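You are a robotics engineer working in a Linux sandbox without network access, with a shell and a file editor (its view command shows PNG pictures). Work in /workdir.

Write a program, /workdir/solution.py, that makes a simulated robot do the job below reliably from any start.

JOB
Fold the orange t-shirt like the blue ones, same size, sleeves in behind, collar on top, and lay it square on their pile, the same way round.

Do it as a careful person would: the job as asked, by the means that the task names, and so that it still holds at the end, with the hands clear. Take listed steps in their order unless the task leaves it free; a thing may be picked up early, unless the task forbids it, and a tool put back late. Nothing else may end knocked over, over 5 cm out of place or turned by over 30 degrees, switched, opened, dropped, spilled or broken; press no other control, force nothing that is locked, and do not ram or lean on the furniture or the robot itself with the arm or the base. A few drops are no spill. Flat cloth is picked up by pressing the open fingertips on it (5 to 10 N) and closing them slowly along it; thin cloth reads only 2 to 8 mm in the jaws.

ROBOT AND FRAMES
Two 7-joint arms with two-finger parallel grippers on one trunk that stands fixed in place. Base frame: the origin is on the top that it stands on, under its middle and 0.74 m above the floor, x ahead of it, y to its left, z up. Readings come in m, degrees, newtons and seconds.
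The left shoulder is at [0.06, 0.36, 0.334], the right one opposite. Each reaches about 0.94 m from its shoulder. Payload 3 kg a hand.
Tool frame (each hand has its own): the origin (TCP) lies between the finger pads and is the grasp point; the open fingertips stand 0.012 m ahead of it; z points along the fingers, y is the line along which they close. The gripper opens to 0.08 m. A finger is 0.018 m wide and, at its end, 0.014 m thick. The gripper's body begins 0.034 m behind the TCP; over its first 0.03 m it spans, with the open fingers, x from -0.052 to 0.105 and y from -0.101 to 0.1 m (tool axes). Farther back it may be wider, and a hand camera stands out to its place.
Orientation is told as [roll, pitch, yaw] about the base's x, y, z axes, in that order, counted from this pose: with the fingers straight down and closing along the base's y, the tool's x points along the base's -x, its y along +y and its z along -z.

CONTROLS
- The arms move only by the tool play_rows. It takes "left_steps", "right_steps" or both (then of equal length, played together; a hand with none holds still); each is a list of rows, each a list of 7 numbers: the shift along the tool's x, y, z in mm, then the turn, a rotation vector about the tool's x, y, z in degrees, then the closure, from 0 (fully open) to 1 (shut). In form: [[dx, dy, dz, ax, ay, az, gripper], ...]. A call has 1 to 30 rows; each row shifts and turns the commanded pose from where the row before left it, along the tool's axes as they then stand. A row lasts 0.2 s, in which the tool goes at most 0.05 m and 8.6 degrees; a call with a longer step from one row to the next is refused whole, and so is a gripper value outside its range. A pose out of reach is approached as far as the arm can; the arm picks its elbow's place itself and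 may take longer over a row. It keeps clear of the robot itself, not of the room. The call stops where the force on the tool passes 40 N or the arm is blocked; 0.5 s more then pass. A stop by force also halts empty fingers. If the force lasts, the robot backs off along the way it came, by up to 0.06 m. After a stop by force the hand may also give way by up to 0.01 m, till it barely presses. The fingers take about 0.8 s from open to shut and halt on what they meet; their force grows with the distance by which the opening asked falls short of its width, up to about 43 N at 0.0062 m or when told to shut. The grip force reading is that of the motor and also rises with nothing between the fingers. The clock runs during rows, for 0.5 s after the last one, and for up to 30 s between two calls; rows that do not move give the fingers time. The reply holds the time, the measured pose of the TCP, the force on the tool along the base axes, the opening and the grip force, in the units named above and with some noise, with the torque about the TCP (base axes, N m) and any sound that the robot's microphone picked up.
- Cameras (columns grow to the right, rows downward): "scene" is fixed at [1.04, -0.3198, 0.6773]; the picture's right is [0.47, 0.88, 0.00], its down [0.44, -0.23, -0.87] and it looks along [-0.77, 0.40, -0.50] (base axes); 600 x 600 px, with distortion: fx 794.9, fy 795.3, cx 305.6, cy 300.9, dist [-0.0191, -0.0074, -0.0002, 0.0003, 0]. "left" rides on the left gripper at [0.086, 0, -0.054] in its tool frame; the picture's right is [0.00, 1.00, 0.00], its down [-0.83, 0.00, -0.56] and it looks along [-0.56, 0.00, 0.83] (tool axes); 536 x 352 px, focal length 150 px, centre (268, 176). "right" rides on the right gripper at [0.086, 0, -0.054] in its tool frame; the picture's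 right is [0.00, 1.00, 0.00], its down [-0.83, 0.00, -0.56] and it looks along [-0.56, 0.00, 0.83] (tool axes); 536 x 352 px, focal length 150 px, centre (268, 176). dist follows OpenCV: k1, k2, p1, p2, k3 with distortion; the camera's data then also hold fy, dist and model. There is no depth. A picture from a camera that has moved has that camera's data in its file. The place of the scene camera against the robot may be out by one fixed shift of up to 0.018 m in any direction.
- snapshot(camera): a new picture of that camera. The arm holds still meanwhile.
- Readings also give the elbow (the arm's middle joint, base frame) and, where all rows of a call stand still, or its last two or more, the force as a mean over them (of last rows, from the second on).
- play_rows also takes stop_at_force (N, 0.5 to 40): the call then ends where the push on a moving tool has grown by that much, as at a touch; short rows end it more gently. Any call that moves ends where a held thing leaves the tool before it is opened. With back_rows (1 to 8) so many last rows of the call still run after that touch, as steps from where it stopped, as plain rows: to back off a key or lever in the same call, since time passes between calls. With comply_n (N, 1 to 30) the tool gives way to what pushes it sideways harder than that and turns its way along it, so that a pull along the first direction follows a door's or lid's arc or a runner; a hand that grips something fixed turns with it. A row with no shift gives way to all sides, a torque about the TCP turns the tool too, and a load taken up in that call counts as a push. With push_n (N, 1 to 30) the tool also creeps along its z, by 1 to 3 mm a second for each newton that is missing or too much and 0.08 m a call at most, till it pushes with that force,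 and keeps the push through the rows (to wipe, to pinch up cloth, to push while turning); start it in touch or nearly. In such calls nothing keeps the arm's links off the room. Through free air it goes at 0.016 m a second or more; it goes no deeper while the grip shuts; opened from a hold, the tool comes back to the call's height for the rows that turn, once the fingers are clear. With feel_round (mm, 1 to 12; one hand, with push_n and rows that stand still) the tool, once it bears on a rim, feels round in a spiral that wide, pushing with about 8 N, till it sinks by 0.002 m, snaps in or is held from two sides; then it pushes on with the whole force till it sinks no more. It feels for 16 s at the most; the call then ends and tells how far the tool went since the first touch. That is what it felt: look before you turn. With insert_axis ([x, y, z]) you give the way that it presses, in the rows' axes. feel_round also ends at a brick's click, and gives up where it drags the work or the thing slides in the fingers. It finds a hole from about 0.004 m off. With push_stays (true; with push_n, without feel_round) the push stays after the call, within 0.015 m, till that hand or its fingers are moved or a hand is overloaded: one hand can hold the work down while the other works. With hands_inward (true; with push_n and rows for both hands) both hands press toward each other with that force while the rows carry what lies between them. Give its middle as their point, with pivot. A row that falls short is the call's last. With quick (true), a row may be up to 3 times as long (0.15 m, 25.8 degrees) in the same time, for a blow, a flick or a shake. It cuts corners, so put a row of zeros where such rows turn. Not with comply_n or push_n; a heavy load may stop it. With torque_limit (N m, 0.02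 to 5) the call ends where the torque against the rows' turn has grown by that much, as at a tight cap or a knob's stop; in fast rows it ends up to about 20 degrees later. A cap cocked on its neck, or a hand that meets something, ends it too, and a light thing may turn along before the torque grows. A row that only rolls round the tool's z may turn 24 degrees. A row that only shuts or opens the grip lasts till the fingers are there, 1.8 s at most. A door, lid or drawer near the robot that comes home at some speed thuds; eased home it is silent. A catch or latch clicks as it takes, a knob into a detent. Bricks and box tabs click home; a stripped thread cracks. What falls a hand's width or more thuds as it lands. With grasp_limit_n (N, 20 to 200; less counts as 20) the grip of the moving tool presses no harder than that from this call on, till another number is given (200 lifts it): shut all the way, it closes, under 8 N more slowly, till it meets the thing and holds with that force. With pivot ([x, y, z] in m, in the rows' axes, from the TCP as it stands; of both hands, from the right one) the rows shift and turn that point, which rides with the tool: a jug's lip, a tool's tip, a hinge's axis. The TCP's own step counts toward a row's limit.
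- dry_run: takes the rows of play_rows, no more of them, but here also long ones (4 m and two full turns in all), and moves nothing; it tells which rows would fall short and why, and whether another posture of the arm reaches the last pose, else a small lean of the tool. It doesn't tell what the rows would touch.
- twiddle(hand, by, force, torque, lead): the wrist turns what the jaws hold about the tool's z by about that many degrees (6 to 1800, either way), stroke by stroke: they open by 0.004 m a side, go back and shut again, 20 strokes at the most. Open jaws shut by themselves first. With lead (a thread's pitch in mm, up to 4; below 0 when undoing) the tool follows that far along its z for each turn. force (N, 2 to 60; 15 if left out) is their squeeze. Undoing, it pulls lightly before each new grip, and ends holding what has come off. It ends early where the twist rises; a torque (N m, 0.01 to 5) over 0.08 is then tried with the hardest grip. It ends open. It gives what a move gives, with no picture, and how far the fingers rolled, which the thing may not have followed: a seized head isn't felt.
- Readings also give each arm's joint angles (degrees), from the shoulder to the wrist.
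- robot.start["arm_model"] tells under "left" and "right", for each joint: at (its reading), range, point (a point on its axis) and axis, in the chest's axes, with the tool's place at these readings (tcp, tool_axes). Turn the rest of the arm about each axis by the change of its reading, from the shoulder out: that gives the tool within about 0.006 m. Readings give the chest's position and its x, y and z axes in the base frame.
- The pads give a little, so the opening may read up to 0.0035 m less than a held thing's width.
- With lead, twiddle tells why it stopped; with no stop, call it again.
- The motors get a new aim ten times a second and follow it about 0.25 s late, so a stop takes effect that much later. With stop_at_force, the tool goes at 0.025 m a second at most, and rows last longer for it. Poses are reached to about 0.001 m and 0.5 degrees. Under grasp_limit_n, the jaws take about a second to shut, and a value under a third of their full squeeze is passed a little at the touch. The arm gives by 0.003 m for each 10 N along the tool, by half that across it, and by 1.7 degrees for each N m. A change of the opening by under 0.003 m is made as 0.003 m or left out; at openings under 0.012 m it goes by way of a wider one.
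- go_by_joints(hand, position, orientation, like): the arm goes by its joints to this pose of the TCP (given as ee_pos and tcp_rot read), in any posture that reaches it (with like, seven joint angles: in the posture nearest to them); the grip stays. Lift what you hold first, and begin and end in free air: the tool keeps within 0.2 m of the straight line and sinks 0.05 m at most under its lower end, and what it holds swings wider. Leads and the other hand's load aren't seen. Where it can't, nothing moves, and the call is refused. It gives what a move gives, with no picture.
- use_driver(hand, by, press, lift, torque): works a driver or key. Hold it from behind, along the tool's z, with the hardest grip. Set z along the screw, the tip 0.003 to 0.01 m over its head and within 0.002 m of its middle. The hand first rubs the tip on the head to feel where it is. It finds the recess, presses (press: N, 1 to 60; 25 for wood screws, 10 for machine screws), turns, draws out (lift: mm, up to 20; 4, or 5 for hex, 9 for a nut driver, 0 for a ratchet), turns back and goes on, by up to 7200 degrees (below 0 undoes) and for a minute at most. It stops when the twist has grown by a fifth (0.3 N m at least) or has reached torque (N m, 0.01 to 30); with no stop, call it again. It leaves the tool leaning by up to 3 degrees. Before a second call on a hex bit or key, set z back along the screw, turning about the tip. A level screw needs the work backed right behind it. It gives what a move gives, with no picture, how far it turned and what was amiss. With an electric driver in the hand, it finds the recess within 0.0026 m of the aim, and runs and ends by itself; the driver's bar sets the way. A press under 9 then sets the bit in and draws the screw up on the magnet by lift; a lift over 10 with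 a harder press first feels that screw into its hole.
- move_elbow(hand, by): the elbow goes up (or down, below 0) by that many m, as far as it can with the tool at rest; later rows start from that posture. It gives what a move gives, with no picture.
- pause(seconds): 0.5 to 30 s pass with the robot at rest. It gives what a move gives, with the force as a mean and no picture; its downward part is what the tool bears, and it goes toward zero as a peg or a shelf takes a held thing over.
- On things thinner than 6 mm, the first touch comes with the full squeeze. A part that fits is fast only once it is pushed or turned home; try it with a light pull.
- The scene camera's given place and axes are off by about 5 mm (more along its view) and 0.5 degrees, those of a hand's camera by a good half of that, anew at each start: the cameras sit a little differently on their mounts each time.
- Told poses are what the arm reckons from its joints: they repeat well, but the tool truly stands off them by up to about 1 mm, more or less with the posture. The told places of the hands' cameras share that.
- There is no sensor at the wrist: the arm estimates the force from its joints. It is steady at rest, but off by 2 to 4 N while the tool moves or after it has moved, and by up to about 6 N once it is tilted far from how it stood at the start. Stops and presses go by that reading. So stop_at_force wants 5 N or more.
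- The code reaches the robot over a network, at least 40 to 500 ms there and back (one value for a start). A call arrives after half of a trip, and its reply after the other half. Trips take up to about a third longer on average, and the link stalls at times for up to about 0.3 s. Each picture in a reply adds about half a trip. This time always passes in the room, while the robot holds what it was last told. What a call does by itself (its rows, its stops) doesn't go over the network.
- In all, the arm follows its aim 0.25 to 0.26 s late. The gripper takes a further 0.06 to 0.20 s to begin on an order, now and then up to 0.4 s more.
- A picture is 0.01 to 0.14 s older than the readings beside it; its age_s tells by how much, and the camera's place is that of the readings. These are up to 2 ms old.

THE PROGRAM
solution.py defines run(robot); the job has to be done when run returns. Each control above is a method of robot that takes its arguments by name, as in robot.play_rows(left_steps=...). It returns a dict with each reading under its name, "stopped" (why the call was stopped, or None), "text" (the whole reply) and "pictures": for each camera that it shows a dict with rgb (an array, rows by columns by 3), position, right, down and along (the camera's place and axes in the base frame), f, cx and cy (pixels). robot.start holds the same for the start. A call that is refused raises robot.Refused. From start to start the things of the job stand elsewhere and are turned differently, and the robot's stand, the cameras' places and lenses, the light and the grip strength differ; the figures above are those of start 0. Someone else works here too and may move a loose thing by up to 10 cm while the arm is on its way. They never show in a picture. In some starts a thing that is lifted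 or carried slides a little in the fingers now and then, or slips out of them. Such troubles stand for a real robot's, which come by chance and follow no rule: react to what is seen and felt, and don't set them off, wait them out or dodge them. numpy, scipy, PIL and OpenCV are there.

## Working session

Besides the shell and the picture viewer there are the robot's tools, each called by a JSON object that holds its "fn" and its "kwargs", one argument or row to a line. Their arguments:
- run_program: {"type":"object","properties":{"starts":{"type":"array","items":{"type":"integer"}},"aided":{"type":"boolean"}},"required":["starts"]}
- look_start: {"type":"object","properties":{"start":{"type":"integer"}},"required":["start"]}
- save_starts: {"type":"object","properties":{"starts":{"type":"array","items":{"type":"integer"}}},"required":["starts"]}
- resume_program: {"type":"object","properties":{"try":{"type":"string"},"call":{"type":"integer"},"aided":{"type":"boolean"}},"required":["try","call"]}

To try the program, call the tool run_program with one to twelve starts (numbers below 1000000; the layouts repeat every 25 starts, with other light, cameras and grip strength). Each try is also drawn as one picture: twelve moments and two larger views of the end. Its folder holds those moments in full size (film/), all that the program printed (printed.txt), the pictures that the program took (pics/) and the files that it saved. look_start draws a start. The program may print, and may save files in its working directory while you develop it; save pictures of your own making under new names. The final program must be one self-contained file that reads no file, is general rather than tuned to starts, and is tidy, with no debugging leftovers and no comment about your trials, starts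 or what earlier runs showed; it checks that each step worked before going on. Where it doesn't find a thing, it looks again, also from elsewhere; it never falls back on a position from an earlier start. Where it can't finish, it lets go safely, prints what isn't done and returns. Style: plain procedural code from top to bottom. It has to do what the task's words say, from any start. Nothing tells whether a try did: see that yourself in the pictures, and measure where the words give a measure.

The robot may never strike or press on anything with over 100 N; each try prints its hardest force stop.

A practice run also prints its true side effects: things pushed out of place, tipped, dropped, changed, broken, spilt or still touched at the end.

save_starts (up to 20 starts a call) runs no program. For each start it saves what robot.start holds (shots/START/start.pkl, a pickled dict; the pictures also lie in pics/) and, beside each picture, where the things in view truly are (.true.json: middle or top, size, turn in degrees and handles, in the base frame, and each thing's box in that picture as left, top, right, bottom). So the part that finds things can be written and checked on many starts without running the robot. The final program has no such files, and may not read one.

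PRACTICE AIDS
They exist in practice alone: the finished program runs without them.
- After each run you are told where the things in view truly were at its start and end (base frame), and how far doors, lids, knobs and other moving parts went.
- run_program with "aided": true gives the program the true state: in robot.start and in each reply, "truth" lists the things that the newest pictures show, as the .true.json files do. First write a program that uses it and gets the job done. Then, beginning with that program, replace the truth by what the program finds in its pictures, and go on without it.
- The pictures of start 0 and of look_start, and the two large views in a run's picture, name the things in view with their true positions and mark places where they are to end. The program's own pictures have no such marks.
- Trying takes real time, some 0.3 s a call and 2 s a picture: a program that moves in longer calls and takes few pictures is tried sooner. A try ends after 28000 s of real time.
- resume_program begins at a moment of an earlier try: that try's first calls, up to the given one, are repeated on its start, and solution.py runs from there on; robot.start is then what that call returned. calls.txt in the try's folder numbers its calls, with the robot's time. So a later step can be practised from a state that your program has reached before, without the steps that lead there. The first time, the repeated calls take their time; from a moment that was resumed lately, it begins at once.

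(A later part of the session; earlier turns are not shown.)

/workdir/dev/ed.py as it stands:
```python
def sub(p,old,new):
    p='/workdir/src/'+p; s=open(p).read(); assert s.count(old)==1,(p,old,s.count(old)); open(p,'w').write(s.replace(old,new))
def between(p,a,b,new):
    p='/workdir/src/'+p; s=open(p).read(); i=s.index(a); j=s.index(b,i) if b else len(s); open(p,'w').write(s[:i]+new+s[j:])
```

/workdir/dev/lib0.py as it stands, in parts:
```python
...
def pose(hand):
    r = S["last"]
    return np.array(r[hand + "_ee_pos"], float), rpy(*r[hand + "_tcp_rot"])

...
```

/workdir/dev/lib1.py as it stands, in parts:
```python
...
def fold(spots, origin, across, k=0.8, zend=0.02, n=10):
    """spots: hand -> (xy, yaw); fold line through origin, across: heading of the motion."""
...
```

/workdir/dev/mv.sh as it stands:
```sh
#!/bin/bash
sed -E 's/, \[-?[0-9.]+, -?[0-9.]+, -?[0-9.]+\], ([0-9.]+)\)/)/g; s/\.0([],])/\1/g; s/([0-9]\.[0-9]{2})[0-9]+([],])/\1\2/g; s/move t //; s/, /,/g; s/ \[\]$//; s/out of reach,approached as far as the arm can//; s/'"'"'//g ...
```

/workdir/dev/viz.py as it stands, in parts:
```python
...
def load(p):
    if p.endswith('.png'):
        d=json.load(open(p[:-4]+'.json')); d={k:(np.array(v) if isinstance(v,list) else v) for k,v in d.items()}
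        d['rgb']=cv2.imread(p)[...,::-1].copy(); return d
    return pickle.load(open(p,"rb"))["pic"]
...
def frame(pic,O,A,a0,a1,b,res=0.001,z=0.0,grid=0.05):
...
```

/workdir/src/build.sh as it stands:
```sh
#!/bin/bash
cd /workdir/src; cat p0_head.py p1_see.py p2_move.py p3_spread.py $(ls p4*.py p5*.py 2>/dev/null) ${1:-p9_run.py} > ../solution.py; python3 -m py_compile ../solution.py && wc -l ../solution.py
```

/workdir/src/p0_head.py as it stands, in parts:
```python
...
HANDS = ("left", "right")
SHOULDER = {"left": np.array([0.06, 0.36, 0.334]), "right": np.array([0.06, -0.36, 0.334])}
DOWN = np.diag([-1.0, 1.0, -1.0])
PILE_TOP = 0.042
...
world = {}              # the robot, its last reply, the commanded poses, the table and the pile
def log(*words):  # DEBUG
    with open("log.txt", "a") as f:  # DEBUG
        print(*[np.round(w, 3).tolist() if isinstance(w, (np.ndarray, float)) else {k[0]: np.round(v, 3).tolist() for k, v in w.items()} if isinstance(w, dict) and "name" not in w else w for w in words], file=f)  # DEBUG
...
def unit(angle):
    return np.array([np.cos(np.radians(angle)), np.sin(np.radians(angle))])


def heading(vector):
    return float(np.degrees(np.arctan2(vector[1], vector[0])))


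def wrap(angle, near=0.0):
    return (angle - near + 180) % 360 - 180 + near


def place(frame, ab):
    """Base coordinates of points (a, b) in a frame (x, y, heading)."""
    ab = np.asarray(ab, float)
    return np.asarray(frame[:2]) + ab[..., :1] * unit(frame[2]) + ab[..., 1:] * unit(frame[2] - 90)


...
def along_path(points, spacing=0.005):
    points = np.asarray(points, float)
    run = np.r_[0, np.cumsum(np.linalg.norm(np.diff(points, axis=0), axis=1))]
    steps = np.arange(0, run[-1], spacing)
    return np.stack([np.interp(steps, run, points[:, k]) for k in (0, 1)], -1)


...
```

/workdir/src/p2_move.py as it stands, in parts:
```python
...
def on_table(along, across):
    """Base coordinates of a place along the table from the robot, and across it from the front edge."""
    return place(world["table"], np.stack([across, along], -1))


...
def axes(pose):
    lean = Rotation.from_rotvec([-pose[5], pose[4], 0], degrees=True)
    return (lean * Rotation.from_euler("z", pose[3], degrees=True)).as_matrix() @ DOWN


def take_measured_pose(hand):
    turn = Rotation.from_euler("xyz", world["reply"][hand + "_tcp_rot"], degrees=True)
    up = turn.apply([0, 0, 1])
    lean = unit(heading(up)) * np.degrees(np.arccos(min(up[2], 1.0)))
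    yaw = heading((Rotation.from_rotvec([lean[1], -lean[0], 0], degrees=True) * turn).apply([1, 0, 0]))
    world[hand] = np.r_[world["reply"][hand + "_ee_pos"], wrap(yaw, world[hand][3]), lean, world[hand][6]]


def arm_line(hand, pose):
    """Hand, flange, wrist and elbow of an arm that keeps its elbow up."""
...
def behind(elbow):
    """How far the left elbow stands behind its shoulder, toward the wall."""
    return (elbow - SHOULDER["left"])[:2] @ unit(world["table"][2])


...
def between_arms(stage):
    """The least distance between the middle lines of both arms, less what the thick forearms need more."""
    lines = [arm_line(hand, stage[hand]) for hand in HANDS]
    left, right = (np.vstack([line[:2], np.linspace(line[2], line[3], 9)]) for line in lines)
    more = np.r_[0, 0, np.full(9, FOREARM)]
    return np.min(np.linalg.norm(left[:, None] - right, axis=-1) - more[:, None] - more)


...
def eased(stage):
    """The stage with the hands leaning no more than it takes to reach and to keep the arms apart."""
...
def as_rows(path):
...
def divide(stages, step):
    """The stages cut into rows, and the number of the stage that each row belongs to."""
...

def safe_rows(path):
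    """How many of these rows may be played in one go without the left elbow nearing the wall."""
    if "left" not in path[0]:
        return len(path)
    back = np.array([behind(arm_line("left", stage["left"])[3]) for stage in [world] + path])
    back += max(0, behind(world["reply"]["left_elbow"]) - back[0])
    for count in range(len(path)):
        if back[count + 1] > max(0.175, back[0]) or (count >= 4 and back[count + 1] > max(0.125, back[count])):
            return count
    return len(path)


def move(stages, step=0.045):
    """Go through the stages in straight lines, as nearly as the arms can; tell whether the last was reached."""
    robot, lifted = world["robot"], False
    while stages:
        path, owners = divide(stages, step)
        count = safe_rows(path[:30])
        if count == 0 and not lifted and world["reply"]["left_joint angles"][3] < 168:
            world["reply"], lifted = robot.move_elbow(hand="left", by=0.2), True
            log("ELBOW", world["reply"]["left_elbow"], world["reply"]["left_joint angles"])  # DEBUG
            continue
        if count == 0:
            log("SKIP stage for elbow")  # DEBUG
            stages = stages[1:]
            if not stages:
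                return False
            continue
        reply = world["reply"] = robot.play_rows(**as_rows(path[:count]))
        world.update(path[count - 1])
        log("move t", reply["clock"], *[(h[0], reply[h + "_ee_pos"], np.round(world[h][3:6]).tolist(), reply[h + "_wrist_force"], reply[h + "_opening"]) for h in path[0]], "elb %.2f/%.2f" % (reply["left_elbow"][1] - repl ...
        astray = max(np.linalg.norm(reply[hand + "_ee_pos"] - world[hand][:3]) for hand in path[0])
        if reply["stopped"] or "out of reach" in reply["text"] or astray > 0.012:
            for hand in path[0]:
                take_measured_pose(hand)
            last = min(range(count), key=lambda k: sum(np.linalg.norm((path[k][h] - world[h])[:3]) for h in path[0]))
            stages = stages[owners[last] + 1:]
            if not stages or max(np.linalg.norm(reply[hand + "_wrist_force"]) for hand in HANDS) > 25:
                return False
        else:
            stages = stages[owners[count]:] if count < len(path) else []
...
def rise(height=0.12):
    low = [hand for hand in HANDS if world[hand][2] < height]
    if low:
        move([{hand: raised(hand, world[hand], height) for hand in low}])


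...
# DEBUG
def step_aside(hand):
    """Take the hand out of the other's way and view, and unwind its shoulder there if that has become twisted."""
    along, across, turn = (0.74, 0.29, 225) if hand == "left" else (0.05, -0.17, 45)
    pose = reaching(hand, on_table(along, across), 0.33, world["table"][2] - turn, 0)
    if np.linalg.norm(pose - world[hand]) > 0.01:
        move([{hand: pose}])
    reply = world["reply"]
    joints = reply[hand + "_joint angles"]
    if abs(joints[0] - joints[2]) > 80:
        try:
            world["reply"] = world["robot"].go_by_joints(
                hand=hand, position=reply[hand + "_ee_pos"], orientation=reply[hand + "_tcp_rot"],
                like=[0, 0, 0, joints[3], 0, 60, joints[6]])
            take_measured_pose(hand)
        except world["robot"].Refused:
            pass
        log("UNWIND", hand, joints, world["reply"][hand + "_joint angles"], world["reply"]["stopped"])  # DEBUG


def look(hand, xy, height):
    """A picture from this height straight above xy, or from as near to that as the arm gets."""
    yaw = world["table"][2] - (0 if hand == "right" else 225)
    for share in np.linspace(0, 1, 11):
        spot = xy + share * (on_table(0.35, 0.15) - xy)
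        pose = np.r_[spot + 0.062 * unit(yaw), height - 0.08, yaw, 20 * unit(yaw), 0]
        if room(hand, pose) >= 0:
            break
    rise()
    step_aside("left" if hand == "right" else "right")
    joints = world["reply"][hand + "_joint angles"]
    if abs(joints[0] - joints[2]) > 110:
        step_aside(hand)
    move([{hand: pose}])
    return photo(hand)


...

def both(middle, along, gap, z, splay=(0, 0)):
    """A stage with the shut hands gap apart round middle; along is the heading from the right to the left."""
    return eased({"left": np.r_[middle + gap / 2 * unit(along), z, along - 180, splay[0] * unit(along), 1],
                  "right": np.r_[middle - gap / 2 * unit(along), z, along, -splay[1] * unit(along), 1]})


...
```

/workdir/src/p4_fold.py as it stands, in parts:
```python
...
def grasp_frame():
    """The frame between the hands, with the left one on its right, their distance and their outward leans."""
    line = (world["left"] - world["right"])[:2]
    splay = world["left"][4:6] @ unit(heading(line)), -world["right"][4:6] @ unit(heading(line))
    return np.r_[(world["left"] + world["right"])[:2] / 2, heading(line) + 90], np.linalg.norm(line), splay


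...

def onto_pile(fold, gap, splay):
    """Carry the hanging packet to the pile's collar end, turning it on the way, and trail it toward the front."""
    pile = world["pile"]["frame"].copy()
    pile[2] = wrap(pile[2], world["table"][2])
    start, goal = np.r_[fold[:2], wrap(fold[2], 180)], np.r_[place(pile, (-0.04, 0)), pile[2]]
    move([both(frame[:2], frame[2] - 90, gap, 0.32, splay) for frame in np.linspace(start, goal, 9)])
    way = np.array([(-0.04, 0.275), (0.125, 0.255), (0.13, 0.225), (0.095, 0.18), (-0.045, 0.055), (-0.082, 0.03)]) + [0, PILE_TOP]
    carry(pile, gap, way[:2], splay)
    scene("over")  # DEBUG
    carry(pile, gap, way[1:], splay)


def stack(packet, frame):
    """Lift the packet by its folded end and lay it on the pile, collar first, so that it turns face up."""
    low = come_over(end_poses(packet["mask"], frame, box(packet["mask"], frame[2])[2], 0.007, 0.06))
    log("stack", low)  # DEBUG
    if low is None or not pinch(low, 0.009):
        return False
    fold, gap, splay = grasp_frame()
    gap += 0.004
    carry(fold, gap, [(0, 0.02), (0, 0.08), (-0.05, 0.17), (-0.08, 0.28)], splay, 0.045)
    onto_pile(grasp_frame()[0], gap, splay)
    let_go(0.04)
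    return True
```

View /workdir/start0/pics/000_scene.png

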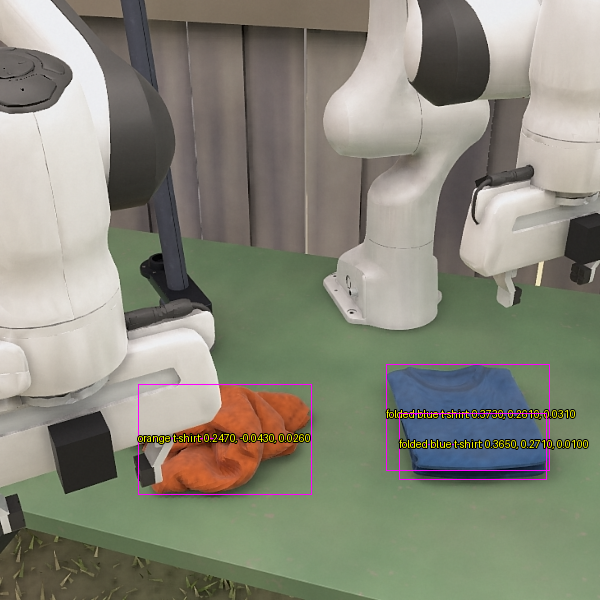

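```bash
cd /workdir; awk '/^stack/,0' runs/032_start0/log.txt | W=260 dev/mv.sh | tail -12;  awk '/^stack/,0' runs/031_start0/log.txt | W=260 dev/mv.sh | tail -9; tail -5 runs/037_start11/calls.txt | cut -c1-300; python3 - <<'E'
import pickle,numpy as np
S=pickle.load(open('/workdir/shots/0/start.pkl','rb'))
print(S.keys()); m=S['arm_model']['left']
for k,v in m.items(): print(k,np.round(v,3).tolist())
print(S['text'][:1500])
E
```

```text
ELBOW [-0.04,0.49,0.61] [53.5,-45.8,2.4,161,5.8,69.9,4.2]
SKIP stage for elbow
SKIP stage for elbow
SKIP stage for elbow
SKIP stage for elbow
SKIP stage for elbow
SKIP stage for elbow
198.5 (l,[0.49,0.30,0.07],[-114,0,0]) (r,[0.42,0.13,0.07],[66,0,0]) elb 0.11/0.12
199.8 (l,[0.49,0.31,0.07],[-114,0,0]) (r,[0.42,0.13,0.07],[66,0,0]) elb 0.11/0.12
202.2 (l,[0.37,0.20,0.32],[-90,0,-20]) (r,[0.34,-0.13,0.25],[90,0,0]) elb 0.39/0.39
photo 22 left end
END [-0.02,-0.01] 8.948 0.259 0.253
272.7 (l,[0.33,0.10,0.01],[-115,0,0]) (r,[0.20,-0.03,0.02],[65,0,0]) elb 0.04/0.04
275.7 (l,[0.37,0.07,0.30],[-131,0,0]) (r,[0.24,-0.07,0.31],[49,0,0]) elb 0.33/0.35
279.2 (l,[0.30,0.40,0.31],[-114,20,3]) (r,[0.22,0.21,0.31],[66,0,0]) elb 0.44/0.42
photo 24 left raw_hang
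282.0 (l,[0.50,0.31,0.07],[-114,0,0]) (r,[0.41,0.13,0.07],[66,0,0]) elb 0.13/0.13
283.6 (l,[0.50,0.31,0.07],[-114,0,0]) (r,[0.41,0.13,0.07],[66,0,0]) elb 0.13/0.13
286.3 (l,[0.37,0.19,0.31],[-90,0,-20]) (r,[0.35,-0.13,0.25],[90,0,0]) elb 0.38/0.39
photo 25 left end
END [-0.02,-0.00] -0.126 0.233 0.272
129 309.3 s play_rows
130 312.3 s play_rows
131 313.6 s play_rows
132 317.5 s play_rows
133 320.5 s play_rows
dict_keys(['stopped', 'text', 'clock', 'left_ee_pos', 'left_tcp_rot', 'left_wrist_force', 'left_torque', 'left_opening', 'left_finger_force', 'left_joint angles', 'left_elbow', 'right_ee_pos', 'right_tcp_rot', 'right_wrist_force', 'right_torque', 'right_opening', 'right_finger_force', 'right_joint angles', 'right_elbow', 'chest position', 'chest axes', 'pictures', 'arm_model'])
at [11.82, -7.54, 6.06, 129.28, 0.94, 58.24, 17.35]
range [[-164.0, 164.0], [-99.0, 99.0], [-164.0, 164.0], [6.0, 174.0], [-164.0, 164.0], [-33.0, 179.0], [-209.0, 119.0]]
point [[0.06, 0.36, 0.0], [0.06, 0.36, 0.0], [0.019, 0.368, 0.313], [0.097, 0.343, 0.324], [0.45, 0.232, 0.192], [0.45, 0.232, 0.192], [0.534, 0.206, 0.085]]
axis [[0.0, 0.0, -1.0], [0.205, 0.979, 0.0], [0.128, -0.027, -0.991], [0.306, 0.952, 0.014], [-0.812, 0.253, 0.527], [0.298, 0.955, 0.0], [0.0, 0.0, 1.0]]Traceback (most recent call last):
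  File "<stdin>", line 4, in <module>
    return _wrapfunc(a, 'round', decimals=decimals, out=out)
    return _wrapit(obj, method, *args, **kwds)
    result = getattr(arr, method)(*args, **kwds)
numpy._core._exceptions._UFuncOutputCastingError: Cannot cast ufunc 'multiply' output from dtype('float64') to dtype('bool') with casting rule 'same_kind'
```

```bash
cd /workdir; python3 - <<'E'
import sys; sys.path.insert(0,'/workdir/dev')
from ed import *
between('src/p2_move.py','def move(stages, step=0.045):','def rise(','''def move(stages, step=0.045):
    """Go through the stages in straight lines, as nearly as the arms can; tell whether the last was reached."""
    robot, lifted = world["robot"], False
    while stages:
        path, owners = divide(stages, step)
        count = safe_rows(path[:30])
        if count == 0 and not lifted and world["reply"]["left_joint angles"][3] < 168:
            world["reply"], lifted = robot.move_elbow(hand="left", by=0.2), True
            log("ELBOW", world["reply"]["left_elbow"], world["reply"]["left_joint angles"])  # DEBUG
            continue
        if count == 0:
            log("SKIP stage for elbow")  # DEBUG
            stages = stages[1:]
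            if not stages:
                return False
            continue
        reply = world["reply"] = robot.play_rows(**as_rows(path[:count]))
        world.update(path[count - 1])
        log("move t", reply["clock"], *[(h[0], reply[h + "_ee_pos"], np.round(world[h][3:6]).tolist(), reply[h + "_wrist_force"], reply[h + "_opening"]) for h in path[0]], "elb %.2f/%.2f" % (reply["left_elbow"][1] - reply["left_elbow"][0], 0.3 + 1.414 * behind(arm_line("left", world["left"])[3])), "j", *[np.round(reply[h + "_joint angles"]).astype(int)[[0, 1, 2, 6]].tolist() for h in HANDS], "ap %.3f" % between_arms(world), [l for l in reply["text"].split("\\n") if not l.startswith(("left_", "right_", "chest", "clock", "left joints", "right joints", "hardest", "stops so"))])  # DEBUG
        astray = max(np.linalg.norm(reply[hand + "_ee_pos"] - world[hand][:3]) for hand in path[0])
        if reply["stopped"] or "out of reach" in reply["text"] or astray > 0.012:
            for hand in path[0]:
                take_measured_pose(hand)
            misses = [max(np.linalg.norm((stage[hand] - world[hand])[:3]) for hand in stage) for stage in path[:count]]
            stages = stages[owners[np.argmin(misses)] + 1:]
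            if not stages or min(misses) > 0.025 or "out of reach" not in reply["text"] or "leant" in reply["text"]:
                return False
        else:
            stages = stages[owners[count]:] if count < len(path) else []
    return True


''')
E
cat > src/x3.py <<'E'
LAYOUTS = {0: ([0.373, 0.261], 66.0), 8: ([0.356, 0.254], 35.0)}
def scene(tag): pass
def joints_to(hand, pose):
    turn = Rotation.from_matrix(axes(pose) @ DOWN.T).as_euler("xyz", degrees=True)
    j1 = -heading(pose[:2] - SHOULDER[hand][:2])
    try:
        r = world["reply"] = world["robot"].go_by_joints(hand=hand, position=pose[:3].tolist(), orientation=turn.tolist(), like=[j1, 25, 0, 90, 0, 65, wrap(pose[3] + j1, -45)])
        world[hand][3] = pose[3]
        take_measured_pose(hand)
        log("JOINTS", hand, r["clock"], r[hand + "_ee_pos"], world[hand][3:6], np.round(r[hand + "_joint angles"]), r["stopped"])
    except world["robot"].Refused as e:
        log("REFUSED", hand, str(e)[:200])
def run(robot):
    global APART
    world.clear()
    world.update(robot=robot, reply=robot.start, table=np.r_[0.388 * unit(-45), 135])
    for hand, yaw in zip(HANDS, (-90, 90)):
        world[hand] = np.r_[0, 0, 0, yaw, 0, 0, 0]
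        take_measured_pose(hand)
    for k, (p, t) in LAYOUTS.items():
      for ap in (0.2, 0.225, 0.25):
        world["pile"] = dict(frame=np.r_[p, t + 90], length=0.229, width=0.189)
        log("LAYOUT", k, ap)
        APART = ap
        st = both(on_table(0.2, 0.19), 128, 0.136, 0.28, (6, 6))
        move([{"right": st["right"]}]); move([{"left": st["left"]}])
        onto_pile(grasp_frame()[0], 0.136, (6, 6))
        log("back")
        rise(0.14)
        joints_to("right", np.r_[0.72, -0.42, 0.33, 90, 0, 0, 1])
        joints_to("left", np.r_[on_table(0.86, 0.2), 0.33, -90, 0, 0, 1])
E
src/build.sh x3.py
```

```text
1004 ../solution.pyTraceback (most recent call last):
  File "<stdin>", line 3, in <module>
  File "/workdir/dev/ed.py", line 4, in between
    p='/workdir/src/'+p; s=open(p).read(); i=s.index(a); j=s.index(b,i) if b else len(s); open(p,'w').write(s[:i]+new+s[j:])
                           ~~~~^^^
FileNotFoundError: [Errno 2] No such file or directory: '/workdir/src/src/p2_move.py'
```

{"fn": "run_program", "kwargs": {
  "starts": [11]
}}

```text
start 11: the program ran to its end; ended at 207 s after 102 calls; force stops 0; side effects: pressed on fence east with the arm or base; picture: runs/038_start11/film.png
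truly, at the start (base frame, m): orange t-shirt middle [0.268, -0.036, 0.026], its own corners (two of the hem, then the upper outer ends) [[0.26, -0.019, 0.001], [0.244, -0.084, 0.001], [0.235, -0.125, 0.005], [0.271, 0.063, 0.001]], the middle of its top edge [0.188, -0.119, 0.001], 24% lying open; folded blue t-shirt middle [0.481, 0.207, 0.031], turned 46.0 degrees; folded blue t-shirt middle [0.479, 0.22, 0.01], turned 43.0 degrees
truly, at the end (base frame, m): orange t-shirt middle [0.268, -0.036, 0.026], its own corners (two of the hem, then the upper outer ends) [[0.26, -0.019, 0.001], [0.244, -0.084, 0.001], [0.235, -0.125, 0.005], [0.271, 0.063, 0.001]], the middle of its top edge [0.188, -0.119, 0.001], 24% lying open
```

```bash
cd /workdir; cat dev/ed.py; grep -v '^move t.*zzzz' runs/038_start11/log.txt | W=215 dev/mv.sh | awk '/forearm leant/{n++; if(n>1) next} /^LAYOUT/{n=0} {print}' | head -70
```

```text
def sub(p,old,new):
    p='/workdir/src/'+p; s=open(p).read(); assert s.count(old)==1,(p,old,s.count(old)); open(p,'w').write(s.replace(old,new))
def between(p,a,b,new):
    p='/workdir/src/'+p; s=open(p).read(); i=s.index(a); j=s.index(b,i) if b else len(s); open(p,'w').write(s[:i]+new+s[j:])
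LAYOUT 0 0.2
4.3 (r,[0.32,-0.05,0.28],[128,13,-14]) elb 0.26/0.27 j [4,4,8] [33,10,-103] ap 0.399
6.9 (l,[0.23,0.05,0.28],[-52,-7,-3]) elb 0.46/0.43 j [36,28,1] [33,10,-103] ap 0.203
12.1 (l,[0.43,0.30,0.32],[-114,3,14]) (r,[0.38,0.18,0.31],[66,-2,-15]) elb 0.45/0.37 j [32,-28,-107] [29,30,-9] ap 0.203
16.9 (l,[0.32,0.35,0.29],[-114,7,21]) (r,[0.26,0.23,0.30],[66,1,-17]) elb 0.57/0.43 j [18,-27,-112] [37,34,6] ap 0.203 [the left forearm leant on something,up to 150 N,stopped in row 5 (left hand): the arm was block
22.4 (l,[0.47,0.28,0.07],[-114,3,13]) (r,[0.42,0.16,0.07],[66,-2,-14]) elb 0.09/0.14 j [40,-29,-147] [32,22,-2] ap 0.203
back
23.6 (l,[0.47,0.29,0.14],[-114,3,13]) (r,[0.41,0.16,0.13],[66,-2,-14]) elb 0.20/0.21 j [43,-36,-130] [27,27,-4] ap 0.203
JOINTS right 28.8 [0.72,-0.42,0.32] [89.9,-0.1,-0.1] [120,-74,-79,86,-74,101,-60] None
JOINTS left 31.6 [0.74,0.47,0.32] [-89.9,-0.1,0.2] [-10,26,0,83,0,71,-100] None
LAYOUT 0 0.225
35.0 (r,[0.32,-0.05,0.28],[128,17,-23]) elb 0.13/0.13 j [-10,0,-100] [118,-75,-44] ap 0.526
38.8 (l,[0.23,0.05,0.27],[-52,-6,-2]) elb 0.47/0.43 j [22,40,-9] [118,-75,-44] ap 0.228
40.9 (l,[0.26,0.09,0.31],[-60,19,5]) (r,[0.33,-0.02,0.32],[120,10,-31]) elb 0.42/0.43 j [22,19,-31] [117,-71,-36] ap 0.228
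44.7 (l,[0.43,0.30,0.32],[-114,4,18]) (r,[0.38,0.18,0.32],[66,-2,-19]) elb 0.41/0.36 j [17,-16,-116] [163,-94,21] ap 0.228
46.0 (l,[0.40,0.32,0.31],[-114,7,21]) (r,[0.36,0.18,0.31],[66,1,-26]) elb 0.44/0.43 j [15,-16,-117] [164,-91,28] ap 0.228 [right hand : row 1 (row 1: joint 1 at its end (1 is at the shoulder); short by 0.017 m and 0
46.9 (l,[0.39,0.32,0.31],[-114,7,21]) (r,[0.36,0.18,0.31],[66,1,-26]) elb 0.46/0.43 j [14,-17,-118] [164,-91,27] ap 0.228 [right hand : row 1 (row 1: joint 1 at its end (1 is at the shoulder); short by 0.024 m and 0
47.9 (l,[0.36,0.33,0.30],[-114,7,21]) (r,[0.36,0.18,0.31],[66,1,-26]) elb 0.49/0.43 j [12,-17,-118] [164,-91,28] ap 0.228 [right hand : row 1 (row 1: joint 1 at its end (1 is at the shoulder); short by 0.04 m and 1.
48.7 (l,[0.34,0.34,0.30],[-114,7,21]) (r,[0.36,0.18,0.31],[66,1,-26]) elb 0.51/0.43 j [11,-18,-119] [164,-90,28] ap 0.228 [right hand : row 1 (row 1: joint 1 at its end (1 is at the shoulder); short by 0.037 m and 1
49.6 (l,[0.33,0.35,0.30],[-114,7,21]) (r,[0.35,0.19,0.31],[66,1,-26]) elb 0.53/0.43 j [9,-19,-120] [164,-90,28] ap 0.228 [right hand : row 1 (row 1: joint 1 at its end (1 is at the shoulder); short by 0.034 m and 2.
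50.9 (l,[0.32,0.35,0.29],[-114,4,17]) (r,[0.35,0.19,0.31],[66,-2,-19]) elb 0.53/0.14 j [8,-20,-120] [164,-91,29] ap 0.228 [right hand : row 1 (row 1: joint 1 at its end (1 is at the shoulder); short by 0.036 m and 1
51.7 (l,[0.31,0.36,0.27],[-114,4,17]) (r,[0.35,0.19,0.31],[66,-2,-19]) elb 0.52/0.14 j [8,-20,-120] [164,-91,28] ap 0.228 [right hand : row 1 (row 1: joint 1 at its end (1 is at the shoulder); short by 0.035 m and 1
52.6 (l,[0.31,0.36,0.26],[-114,4,17]) (r,[0.35,0.19,0.31],[66,-2,-19]) elb 0.51/0.14 j [9,-21,-121] [164,-91,28] ap 0.228 [right hand : row 1 (row 1: joint 1 at its end (1 is at the shoulder); short by 0.034 m and 0
53.6 (l,[0.32,0.35,0.24],[-114,4,17]) (r,[0.35,0.19,0.31],[66,-2,-19]) elb 0.49/0.14 j [10,-21,-122] [164,-92,28] ap 0.228 [right hand : row 1 (row 1: joint 1 at its end (1 is at the shoulder); short by 0.034 m and 
54.5 (l,[0.33,0.35,0.22],[-114,4,17]) (r,[0.35,0.19,0.31],[66,-2,-19]) elb 0.47/0.14 j [12,-22,-123] [164,-91,30] ap 0.228 [right hand : row 1 (row 1: joint 1 at its end (1 is at the shoulder); short by 0.036 m and 
55.7 (l,[0.35,0.34,0.20],[-114,4,17]) (r,[0.35,0.19,0.30],[66,-2,-19]) elb 0.41/0.14 j [6,-13,-129] [164,-91,30] ap 0.228 [right hand : row 1 (row 1: joint 1 at its end (1 is at the shoulder); short by 0.04 m and 0.
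57.0 (l,[0.36,0.33,0.18],[-114,4,17]) (r,[0.35,0.19,0.30],[66,-2,-19]) elb 0.41/0.14 j [20,-26,-124] [164,-91,31] ap 0.228 [right hand : row 1 (row 1: joint 1 at its end (1 is at the shoulder); short by 0.034 m and 
58.3 (l,[0.37,0.33,0.17],[-114,4,17]) (r,[0.35,0.18,0.30],[66,-2,-19]) elb 0.41/0.14 j [35,-42,-121] [164,-90,32] ap 0.228 [right hand : row 1 (row 1: joint 1 at its end (1 is at the shoulder); short by 0.037 m and 
59.2 (l,[0.39,0.32,0.15],[-114,4,17]) (r,[0.36,0.18,0.29],[66,-2,-19]) elb 0.36/0.14 j [40,-44,-125] [164,-90,33] ap 0.228 [right hand : row 1 (row 1: joint 1 at its end (1 is at the shoulder); short by 0.029 m and 
60.0 (l,[0.40,0.32,0.14],[-114,4,17]) (r,[0.36,0.18,0.28],[66,-2,-19]) elb 0.31/0.14 j [46,-46,-128] [164,-90,34] ap 0.228 [right hand : row 1 (row 1: joint 1 at its end (1 is at the shoulder); short by 0.029 m and 
back
JOINTS right 63.2 [0.71,-0.42,0.33] [90,0.1,0.1] [120,-73,-79,86,-74,102,-61] None
JOINTS left 66.3 [0.74,0.47,0.32] [-90.1,0.2,-0.1] [-10,26,0,83,-0,72,-100] None
LAYOUT 0 0.25
69.6 (r,[0.32,-0.05,0.28],[128,24,-20]) elb 0.13/0.13 j [-10,0,-100] [121,-76,-45] ap 0.521
73.4 (l,[0.24,0.05,0.27],[-52,-21,-5]) elb 0.52/0.43 j [22,49,-1] [121,-76,-45] ap 0.253
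75.2 (l,[0.24,0.06,0.31],[-54,4,-3]) (r,[0.32,-0.04,0.32],[126,23,-36]) elb 0.46/0.44 j [22,32,-14] [114,-74,-50] ap 0.248
79.8 (l,[0.43,0.30,0.31],[-114,6,22]) (r,[0.38,0.18,0.32],[66,-2,-23]) elb 0.41/0.35 j [19,-20,-119] [161,-96,17] ap 0.253
81.2 (l,[0.37,0.33,0.30],[-114,6,23]) (r,[0.33,0.20,0.31],[66,4,-32]) elb 0.49/0.42 j [14,-20,-120] [164,-91,32] ap 0.253 [right hand : row 2 (row 2: joint 1 at its end (1 is at the shoulder); short by 0.021 m and 1
82.1 (l,[0.36,0.34,0.30],[-114,6,23]) (r,[0.33,0.20,0.31],[66,4,-32]) elb 0.51/0.42 j [13,-20,-120] [164,-91,32] ap 0.253 [right hand : row 1 (row 1: joint 1 at its end (1 is at the shoulder); short by 0.025 m and 2
82.9 (l,[0.33,0.35,0.30],[-114,6,23]) (r,[0.33,0.20,0.31],[66,4,-32]) elb 0.53/0.42 j [9,-19,-120] [164,-92,31] ap 0.253 [right hand : row 1 (row 1: joint 1 at its end (1 is at the shoulder); short by 0.042 m and 4.
83.8 (l,[0.32,0.35,0.30],[-114,6,23]) (r,[0.33,0.20,0.31],[66,4,-32]) elb 0.54/0.42 j [7,-20,-122] [164,-92,32] ap 0.253 [right hand : row 1 (row 1: joint 1 at its end (1 is at the shoulder); short by 0.036 m and 3.
85.2 (l,[0.30,0.36,0.28],[-114,6,21]) (r,[0.33,0.20,0.31],[66,-2,-23]) elb 0.54/0.14 j [6,-21,-122] [164,-92,32] ap 0.253 [right hand : row 1 (row 1: joint 1 at its end (1 is at the shoulder); short by 0.041 m and 3
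86.0 (l,[0.30,0.36,0.27],[-114,6,21]) (r,[0.33,0.20,0.31],[66,-2,-23]) elb 0.53/0.14 j [7,-22,-123] [164,-92,33] ap 0.253 [right hand : row 1 (row 1: joint 1 at its end (1 is at the shoulder); short by 0.039 m and 1
86.8 (l,[0.31,0.36,0.25],[-114,6,21]) (r,[0.33,0.20,0.31],[66,-2,-23]) elb 0.51/0.14 j [8,-23,-124] [164,-92,33] ap 0.253 [right hand : row 1 (row 1: joint 1 at its end (1 is at the shoulder); short by 0.039 m and 1
87.7 (l,[0.32,0.35,0.23],[-114,6,21]) (r,[0.33,0.20,0.30],[66,-2,-23]) elb 0.49/0.14 j [10,-24,-125] [164,-92,33] ap 0.253 [right hand : row 1 (row 1: joint 1 at its end (1 is at the shoulder); short by 0.042 m and 
88.5 (l,[0.33,0.35,0.21],[-114,6,21]) (r,[0.33,0.20,0.30],[66,-2,-23]) elb 0.46/0.14 j [12,-25,-127] [164,-92,34] ap 0.253 [right hand : row 1 (row 1: joint 1 at its end (1 is at the shoulder); short by 0.034 m and 
89.5 (l,[0.35,0.34,0.19],[-114,6,21]) (r,[0.33,0.20,0.30],[66,-2,-23]) elb 0.43/0.14 j [16,-26,-129] [164,-91,35] ap 0.253 [right hand : row 1 (row 1: joint 1 at its end (1 is at the shoulder); short by 0.039 m and 
90.4 (l,[0.36,0.33,0.18],[-114,6,21]) (r,[0.33,0.20,0.30],[66,-2,-23]) elb 0.40/0.14 j [19,-27,-131] [164,-91,35] ap 0.253 [right hand : row 1 (row 1: joint 1 at its end (1 is at the shoulder); short by 0.034 m and 
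91.2 (l,[0.37,0.33,0.16],[-114,6,21]) (r,[0.33,0.20,0.29],[66,-2,-23]) elb 0.35/0.14 j [22,-28,-133] [164,-90,36] ap 0.253 [right hand : row 1 (row 1: joint 1 at its end (1 is at the shoulder); short by 0.037 m and 
92.1 (l,[0.39,0.32,0.15],[-114,6,21]) (r,[0.33,0.19,0.28],[66,-2,-23]) elb 0.31/0.14 j [26,-29,-137] [164,-90,37] ap 0.253 [right hand : row 1 (row 1: joint 1 at its end (1 is at the shoulder); short by 0.029 m and 
94.0 (l,[0.47,0.28,0.07],[-114,6,21]) (r,[0.42,0.16,0.07],[66,-2,-23]) elb 0.10/0.14 j [31,-24,-154] [164,-105,33] ap 0.253
back
95.0 (l,[0.47,0.28,0.14],[-114,6,21]) (r,[0.42,0.16,0.13],[66,-2,-23]) elb 0.19/0.20 j [32,-28,-140] [162,-99,32] ap 0.253
JOINTS right 98.8 [0.71,-0.41,0.32] [89.9,-0.2,0.1] [120,-73,-80,86,-74,101,-60] None
JOINTS left 101.5 [0.74,0.47,0.32] [-90,0,0] [-10,26,0,83,-0,71,-100] None
LAYOUT 8 0.2
105.5 (r,[0.32,-0.05,0.28],[128,13,-14]) elb 0.13/0.13 j [-10,0,-100] [124,-72,-37] ap 0.498
109.4 (l,[0.23,0.05,0.28],[-52,-7,-3]) elb 0.48/0.43 j [22,41,-8] [124,-72,-37] ap 0.203
111.5 (l,[0.26,0.08,0.32],[-64,15,0]) (r,[0.32,-0.03,0.32],[116,8,-25]) elb 0.43/0.43 j [23,22,-32] [120,-68,-27] ap 0.203
115.7 (l,[0.43,0.26,0.32],[-145,11,15]) (r,[0.32,0.18,0.32],[35,-9,-20]) elb 0.38/0.35 j [26,-17,-140] [159,-88,63] ap 0.203
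117.0 (l,[0.41,0.28,0.31],[-145,13,21]) (r,[0.31,0.19,0.31],[35,-2,-34]) elb 0.40/0.37 j [24,-19,-142] [164,-91,65] ap 0.203 [right hand : row 1 (row 1: joint 1 at its end (1 is at the shoulder); short by 0.014 m an
118.0 (l,[0.40,0.30,0.31],[-145,13,21]) (r,[0.31,0.19,0.31],[35,-2,-34]) elb 0.42/0.37 j [22,-20,-143] [164,-91,65] ap 0.203 [right hand : row 1 (row 1: joint 1 at its end (1 is at the shoulder); short by 0.025 m an
118.8 (l,[0.39,0.32,0.30],[-145,13,21]) (r,[0.31,0.19,0.31],[35,-2,-34]) elb 0.45/0.37 j [20,-21,-145] [164,-91,65] ap 0.203 [right hand : row 1 (row 1: joint 1 at its end (1 is at the shoulder); short by 0.041 m an
119.7 (l,[0.37,0.33,0.30],[-145,13,21]) (r,[0.31,0.19,0.31],[35,-2,-34]) elb 0.47/0.37 j [19,-22,-146] [164,-92,65] ap 0.203 [right hand : row 1 (row 1: joint 1 at its end (1 is at the shoulder); short by 0.038 m an
120.7 (l,[0.36,0.35,0.30],[-145,13,21]) (r,[0.31,0.19,0.31],[35,-2,-34]) elb 0.48/0.37 j [17,-24,-148] [164,-91,65] ap 0.203 [right hand : row 1 (row 1: joint 1 at its end (1 is at the shoulder); short by 0.036 m an
122.1 (l,[0.36,0.36,0.29],[-145,14,13]) (r,[0.31,0.19,0.31],[35,-11,-14]) elb 0.48/0.11 j [16,-25,-149] [164,-91,66] ap 0.203 [right hand : row 1 (row 1: joint 1 at its end (1 is at the shoulder); short by 0.039 m a
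123.0 (l,[0.35,0.36,0.27],[-145,14,13]) (r,[0.31,0.19,0.31],[35,-11,-14]) elb 0.47/0.11 j [16,-26,-150] [164,-91,66] ap 0.203 [right hand : row 1 (row 1: joint 1 at its end (1 is at the shoulder); short by 0.037 m a
123.8 (l,[0.36,0.36,0.26],[-145,14,13]) (r,[0.31,0.19,0.31],[35,-11,-14]) elb 0.46/0.11 j [16,-26,-150] [164,-91,66] ap 0.203 [right hand : row 1 (row 1: joint 1 at its end (1 is at the shoulder); short by 0.037 m a
124.7 (l,[0.36,0.36,0.24],[-145,14,13]) (r,[0.30,0.19,0.31],[35,-11,-14]) elb 0.44/0.11 j [18,-26,-151] [164,-91,66] ap 0.203 [right hand : row 1 (row 1: joint 1 at its end (1 is at the shoulder); short by 0.037 m a
```

```bash
cd /workdir; python3 - <<'E'
import sys; sys.path.insert(0,'/workdir/dev')
from ed import *
between('p2_move.py','def safe_rows(path):','def rise(','''def safe_rows(path):
    """How many of these rows may be played in one go: only a few while the left elbow nears the wall.

    An elbow that has swung toward the wall is first raised back over its arm.
    """
    if "left" not in path[0]:
        return len(path)
    back = np.array([behind(arm_line("left", stage["left"])[3]) for stage in [world] + path])
    nearing = np.flatnonzero((back[1:] > 0.05) & (back[1:] > back[:-1] + 0.001))
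    if not len(nearing) or nearing[0] > 3:
        return nearing[0] if len(nearing) else len(path)
    if behind(world["reply"]["left_elbow"]) > max(0.07, back[0] + 0.025):
        world["reply"] = world["robot"].move_elbow(hand="left", by=0.2)
        log("ELBOW", world["reply"]["left_elbow"], world["reply"]["left_joint angles"])  # DEBUG
    back += max(0, behind(world["reply"]["left_elbow"]) - back[0])
    return next((count for count in range(min(4, len(path))) if back[count + 1] > max(0.165, back[0])), min(4, len(path)))


def move(stages, step=0.045):
    """Go through the stages in straight lines, as nearly as the arms can; tell whether the last was reached."""
    while stages:
        path, owners = divide(stages, step)
        count = safe_rows(path[:30])
        if count == 0:
            log("ABORT for elbow")  # DEBUG
            return False
        reply = world["reply"] = world["robot"].play_rows(**as_rows(path[:count]))
        world.update(path[count - 1])
        log("move t", reply["clock"], *[(h[0], reply[h + "_ee_pos"], np.round(world[h][3:6]).tolist(), reply[h + "_wrist_force"], reply[h + "_opening"]) for h in path[0]], "elb %.2f/%.2f" % (reply["left_elbow"][1] - reply["left_elbow"][0], 0.3 + 1.414 * behind(arm_line("left", world["left"])[3])), "j", *[np.round(reply[h + "_joint angles"]).astype(int)[[0, 1, 2, 6]].tolist() for h in HANDS], "ap %.3f" % between_arms(world), [l for l in reply["text"].split("\\n") if not l.startswith(("left_", "right_", "chest", "clock", "left joints", "right joints", "hardest", "stops so"))])  # DEBUG
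        astray = max(np.linalg.norm(reply[hand + "_ee_pos"] - world[hand][:3]) for hand in path[0])
        if reply["stopped"] or "out of reach" in reply["text"] or astray > 0.012:
            for hand in path[0]:
                take_measured_pose(hand)
            misses = [max(np.linalg.norm((stage[hand] - world[hand])[:3]) for hand in stage) for stage in path[:count]]
            stages = stages[owners[np.argmin(misses)] + 1:]
            if not stages or min(misses) > 0.025 or "out of reach" not in reply["text"] or "leant" in reply["text"]:
                log("ABORT")  # DEBUG
                return False
        else:
            stages = stages[owners[count]:] if count < len(path) else []
    return True


''')
between('p2_move.py','def step_aside(hand):','def look(','''def step_aside(hand):
    """Take the hand out of the other's way and view, by its joints where its shoulder has become twisted."""
    along, across, turn, mirror = (0.84, 0.22, 225, -1) if hand == "left" else (0.2, -0.38, 45, 1)
    pose = np.r_[on_table(along, across), 0.33, world["table"][2] - turn, 0, 0, 0]
    if np.linalg.norm((pose - world[hand])[:3]) > 0.01:
        move([{hand: pose}])
    if twisted(hand):
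        shoulder = mirror * heading(pose[:2] - SHOULDER[hand][:2])
        try:
            world["reply"] = world["robot"].go_by_joints(
                hand=hand, position=pose[:3].tolist(), orientation=[0, 0, pose[3]],
                like=[shoulder, 25, 0, 90, 0, 65, shoulder - mirror * pose[3]])
            take_measured_pose(hand)
        except world["robot"].Refused:
            log("REFUSED")  # DEBUG
        log("UNWIND", hand, world["reply"]["clock"], world["reply"][hand + "_joint angles"], world["reply"]["stopped"])  # DEBUG


def twisted(hand):
    return abs(world["reply"][hand + "_joint angles"][2]) > 55


''')
sub('p2_move.py','''    joints = world["reply"][hand + "_joint angles"]
    if abs(joints[0] - joints[2]) > 110:
        step_aside(hand)
''','''    if twisted(hand):
        step_aside(hand)
''')
between('p2_move.py','def both(',None,'''def both(middle, along, gap, z, splay=(0, 0), tilt=0):
    """A stage with the shut hands gap apart round middle; along is the heading from the right to the left."""
    way, lean = unit(along), tilt * unit(along - 90)
    return eased({"left": np.r_[middle + gap / 2 * way, z, along - 180, lean + splay[0] * way, 1],
                  "right": np.r_[middle - gap / 2 * way, z, along, lean - splay[1] * way, 1]})


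def carry(frame, gap, way, splay=(0, 0), step=0.035, tilt=0):
    """Take both hands along a way of points (a, z) on the axis of a frame, the left hand on the frame's right."""
    points = np.vstack([along_path(way, step - 0.001), way[-1]])[1:]
    return move([both(place(frame, (a, 0)), frame[2] - 90, gap, z, splay, tilt) for a, z in points], step=0.045)
''')
between('p4_fold.py','def onto_pile(','def stack(','''def onto_pile(fold, gap, splay):
    """Carry the hanging packet to the pile's collar end, turning it on the way, and trail it toward the front."""
    pile = world["pile"]["frame"].copy()
    pile[2] = wrap(pile[2], world["table"][2])
    start, goal = np.r_[fold[:2], wrap(fold[2], 180), 0], np.r_[place(pile, (-0.04, 0)), pile[2], TILT]
    way = np.array([(-0.04, 0.275), (0.125, 0.255), (0.13, 0.225), (0.095, 0.18), (-0.045, 0.055), (-0.082, 0.03)]) + [0, PILE_TOP]
    if not move([both(frame[:2], frame[2] - 90, gap, 0.32, splay, frame[3]) for frame in np.linspace(start, goal, 9)]):
        return False
    if not carry(pile, gap, way[:2], splay, tilt=TILT):
        return False
    scene("over")  # DEBUG
    return carry(pile, gap, way[1:], splay, tilt=TILT)


''')
E
cat > src/x3.py <<'E'
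LAYOUTS = {0: ([0.373, 0.261], 66.0), 8: ([0.356, 0.254], 35.0), 17: ([0.537, 0.408], 16.0)}
def scene(tag): pass
def run(robot):
    global TILT
    world.clear()
    world.update(robot=robot, reply=robot.start, table=np.r_[0.388 * unit(-45), 135])
    for hand, yaw in zip(HANDS, (-90, 90)):
        world[hand] = np.r_[0, 0, 0, yaw, 0, 0, 0]
        take_measured_pose(hand)
    for k, (p, t) in LAYOUTS.items():
      for TILT in (25, 40):
        world["pile"] = dict(frame=np.r_[p, t + 90], length=0.229, width=0.189)
        log("LAYOUT", k, TILT)
        st = both(on_table(0.2, 0.19), 128, 0.136, 0.28, (6, 6))
        move([{"right": st["right"]}]); move([{"left": st["left"]}])
        onto_pile(grasp_frame()[0], 0.136, (6, 6))
        log("back")
        rise(0.14)
        step_aside("right"); step_aside("left")
E
src/build.sh x3.py
```

```text
994 ../solution.py
```

{"fn": "run_program", "kwargs": {
  "starts": [11]
}}

```text
start 11: the program ran to its end; ended at 189 s after 76 calls; force stops 0; side effects: none; picture: runs/039_start11/film.png
truly, at the start (base frame, m): orange t-shirt middle [0.268, -0.036, 0.026], its own corners (two of the hem, then the upper outer ends) [[0.26, -0.019, 0.001], [0.244, -0.084, 0.001], [0.235, -0.125, 0.005], [0.271, 0.063, 0.001]], the middle of its top edge [0.188, -0.119, 0.001], 24% lying open; folded blue t-shirt middle [0.481, 0.207, 0.031], turned 46.0 degrees; folded blue t-shirt middle [0.479, 0.22, 0.01], turned 43.0 degrees
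truly, at the end (base frame, m): orange t-shirt middle [0.268, -0.036, 0.026], its own corners (two of the hem, then the upper outer ends) [[0.26, -0.019, 0.001], [0.244, -0.084, 0.001], [0.235, -0.125, 0.005], [0.271, 0.063, 0.001]], the middle of its top edge [0.188, -0.119, 0.001], 24% lying open
```

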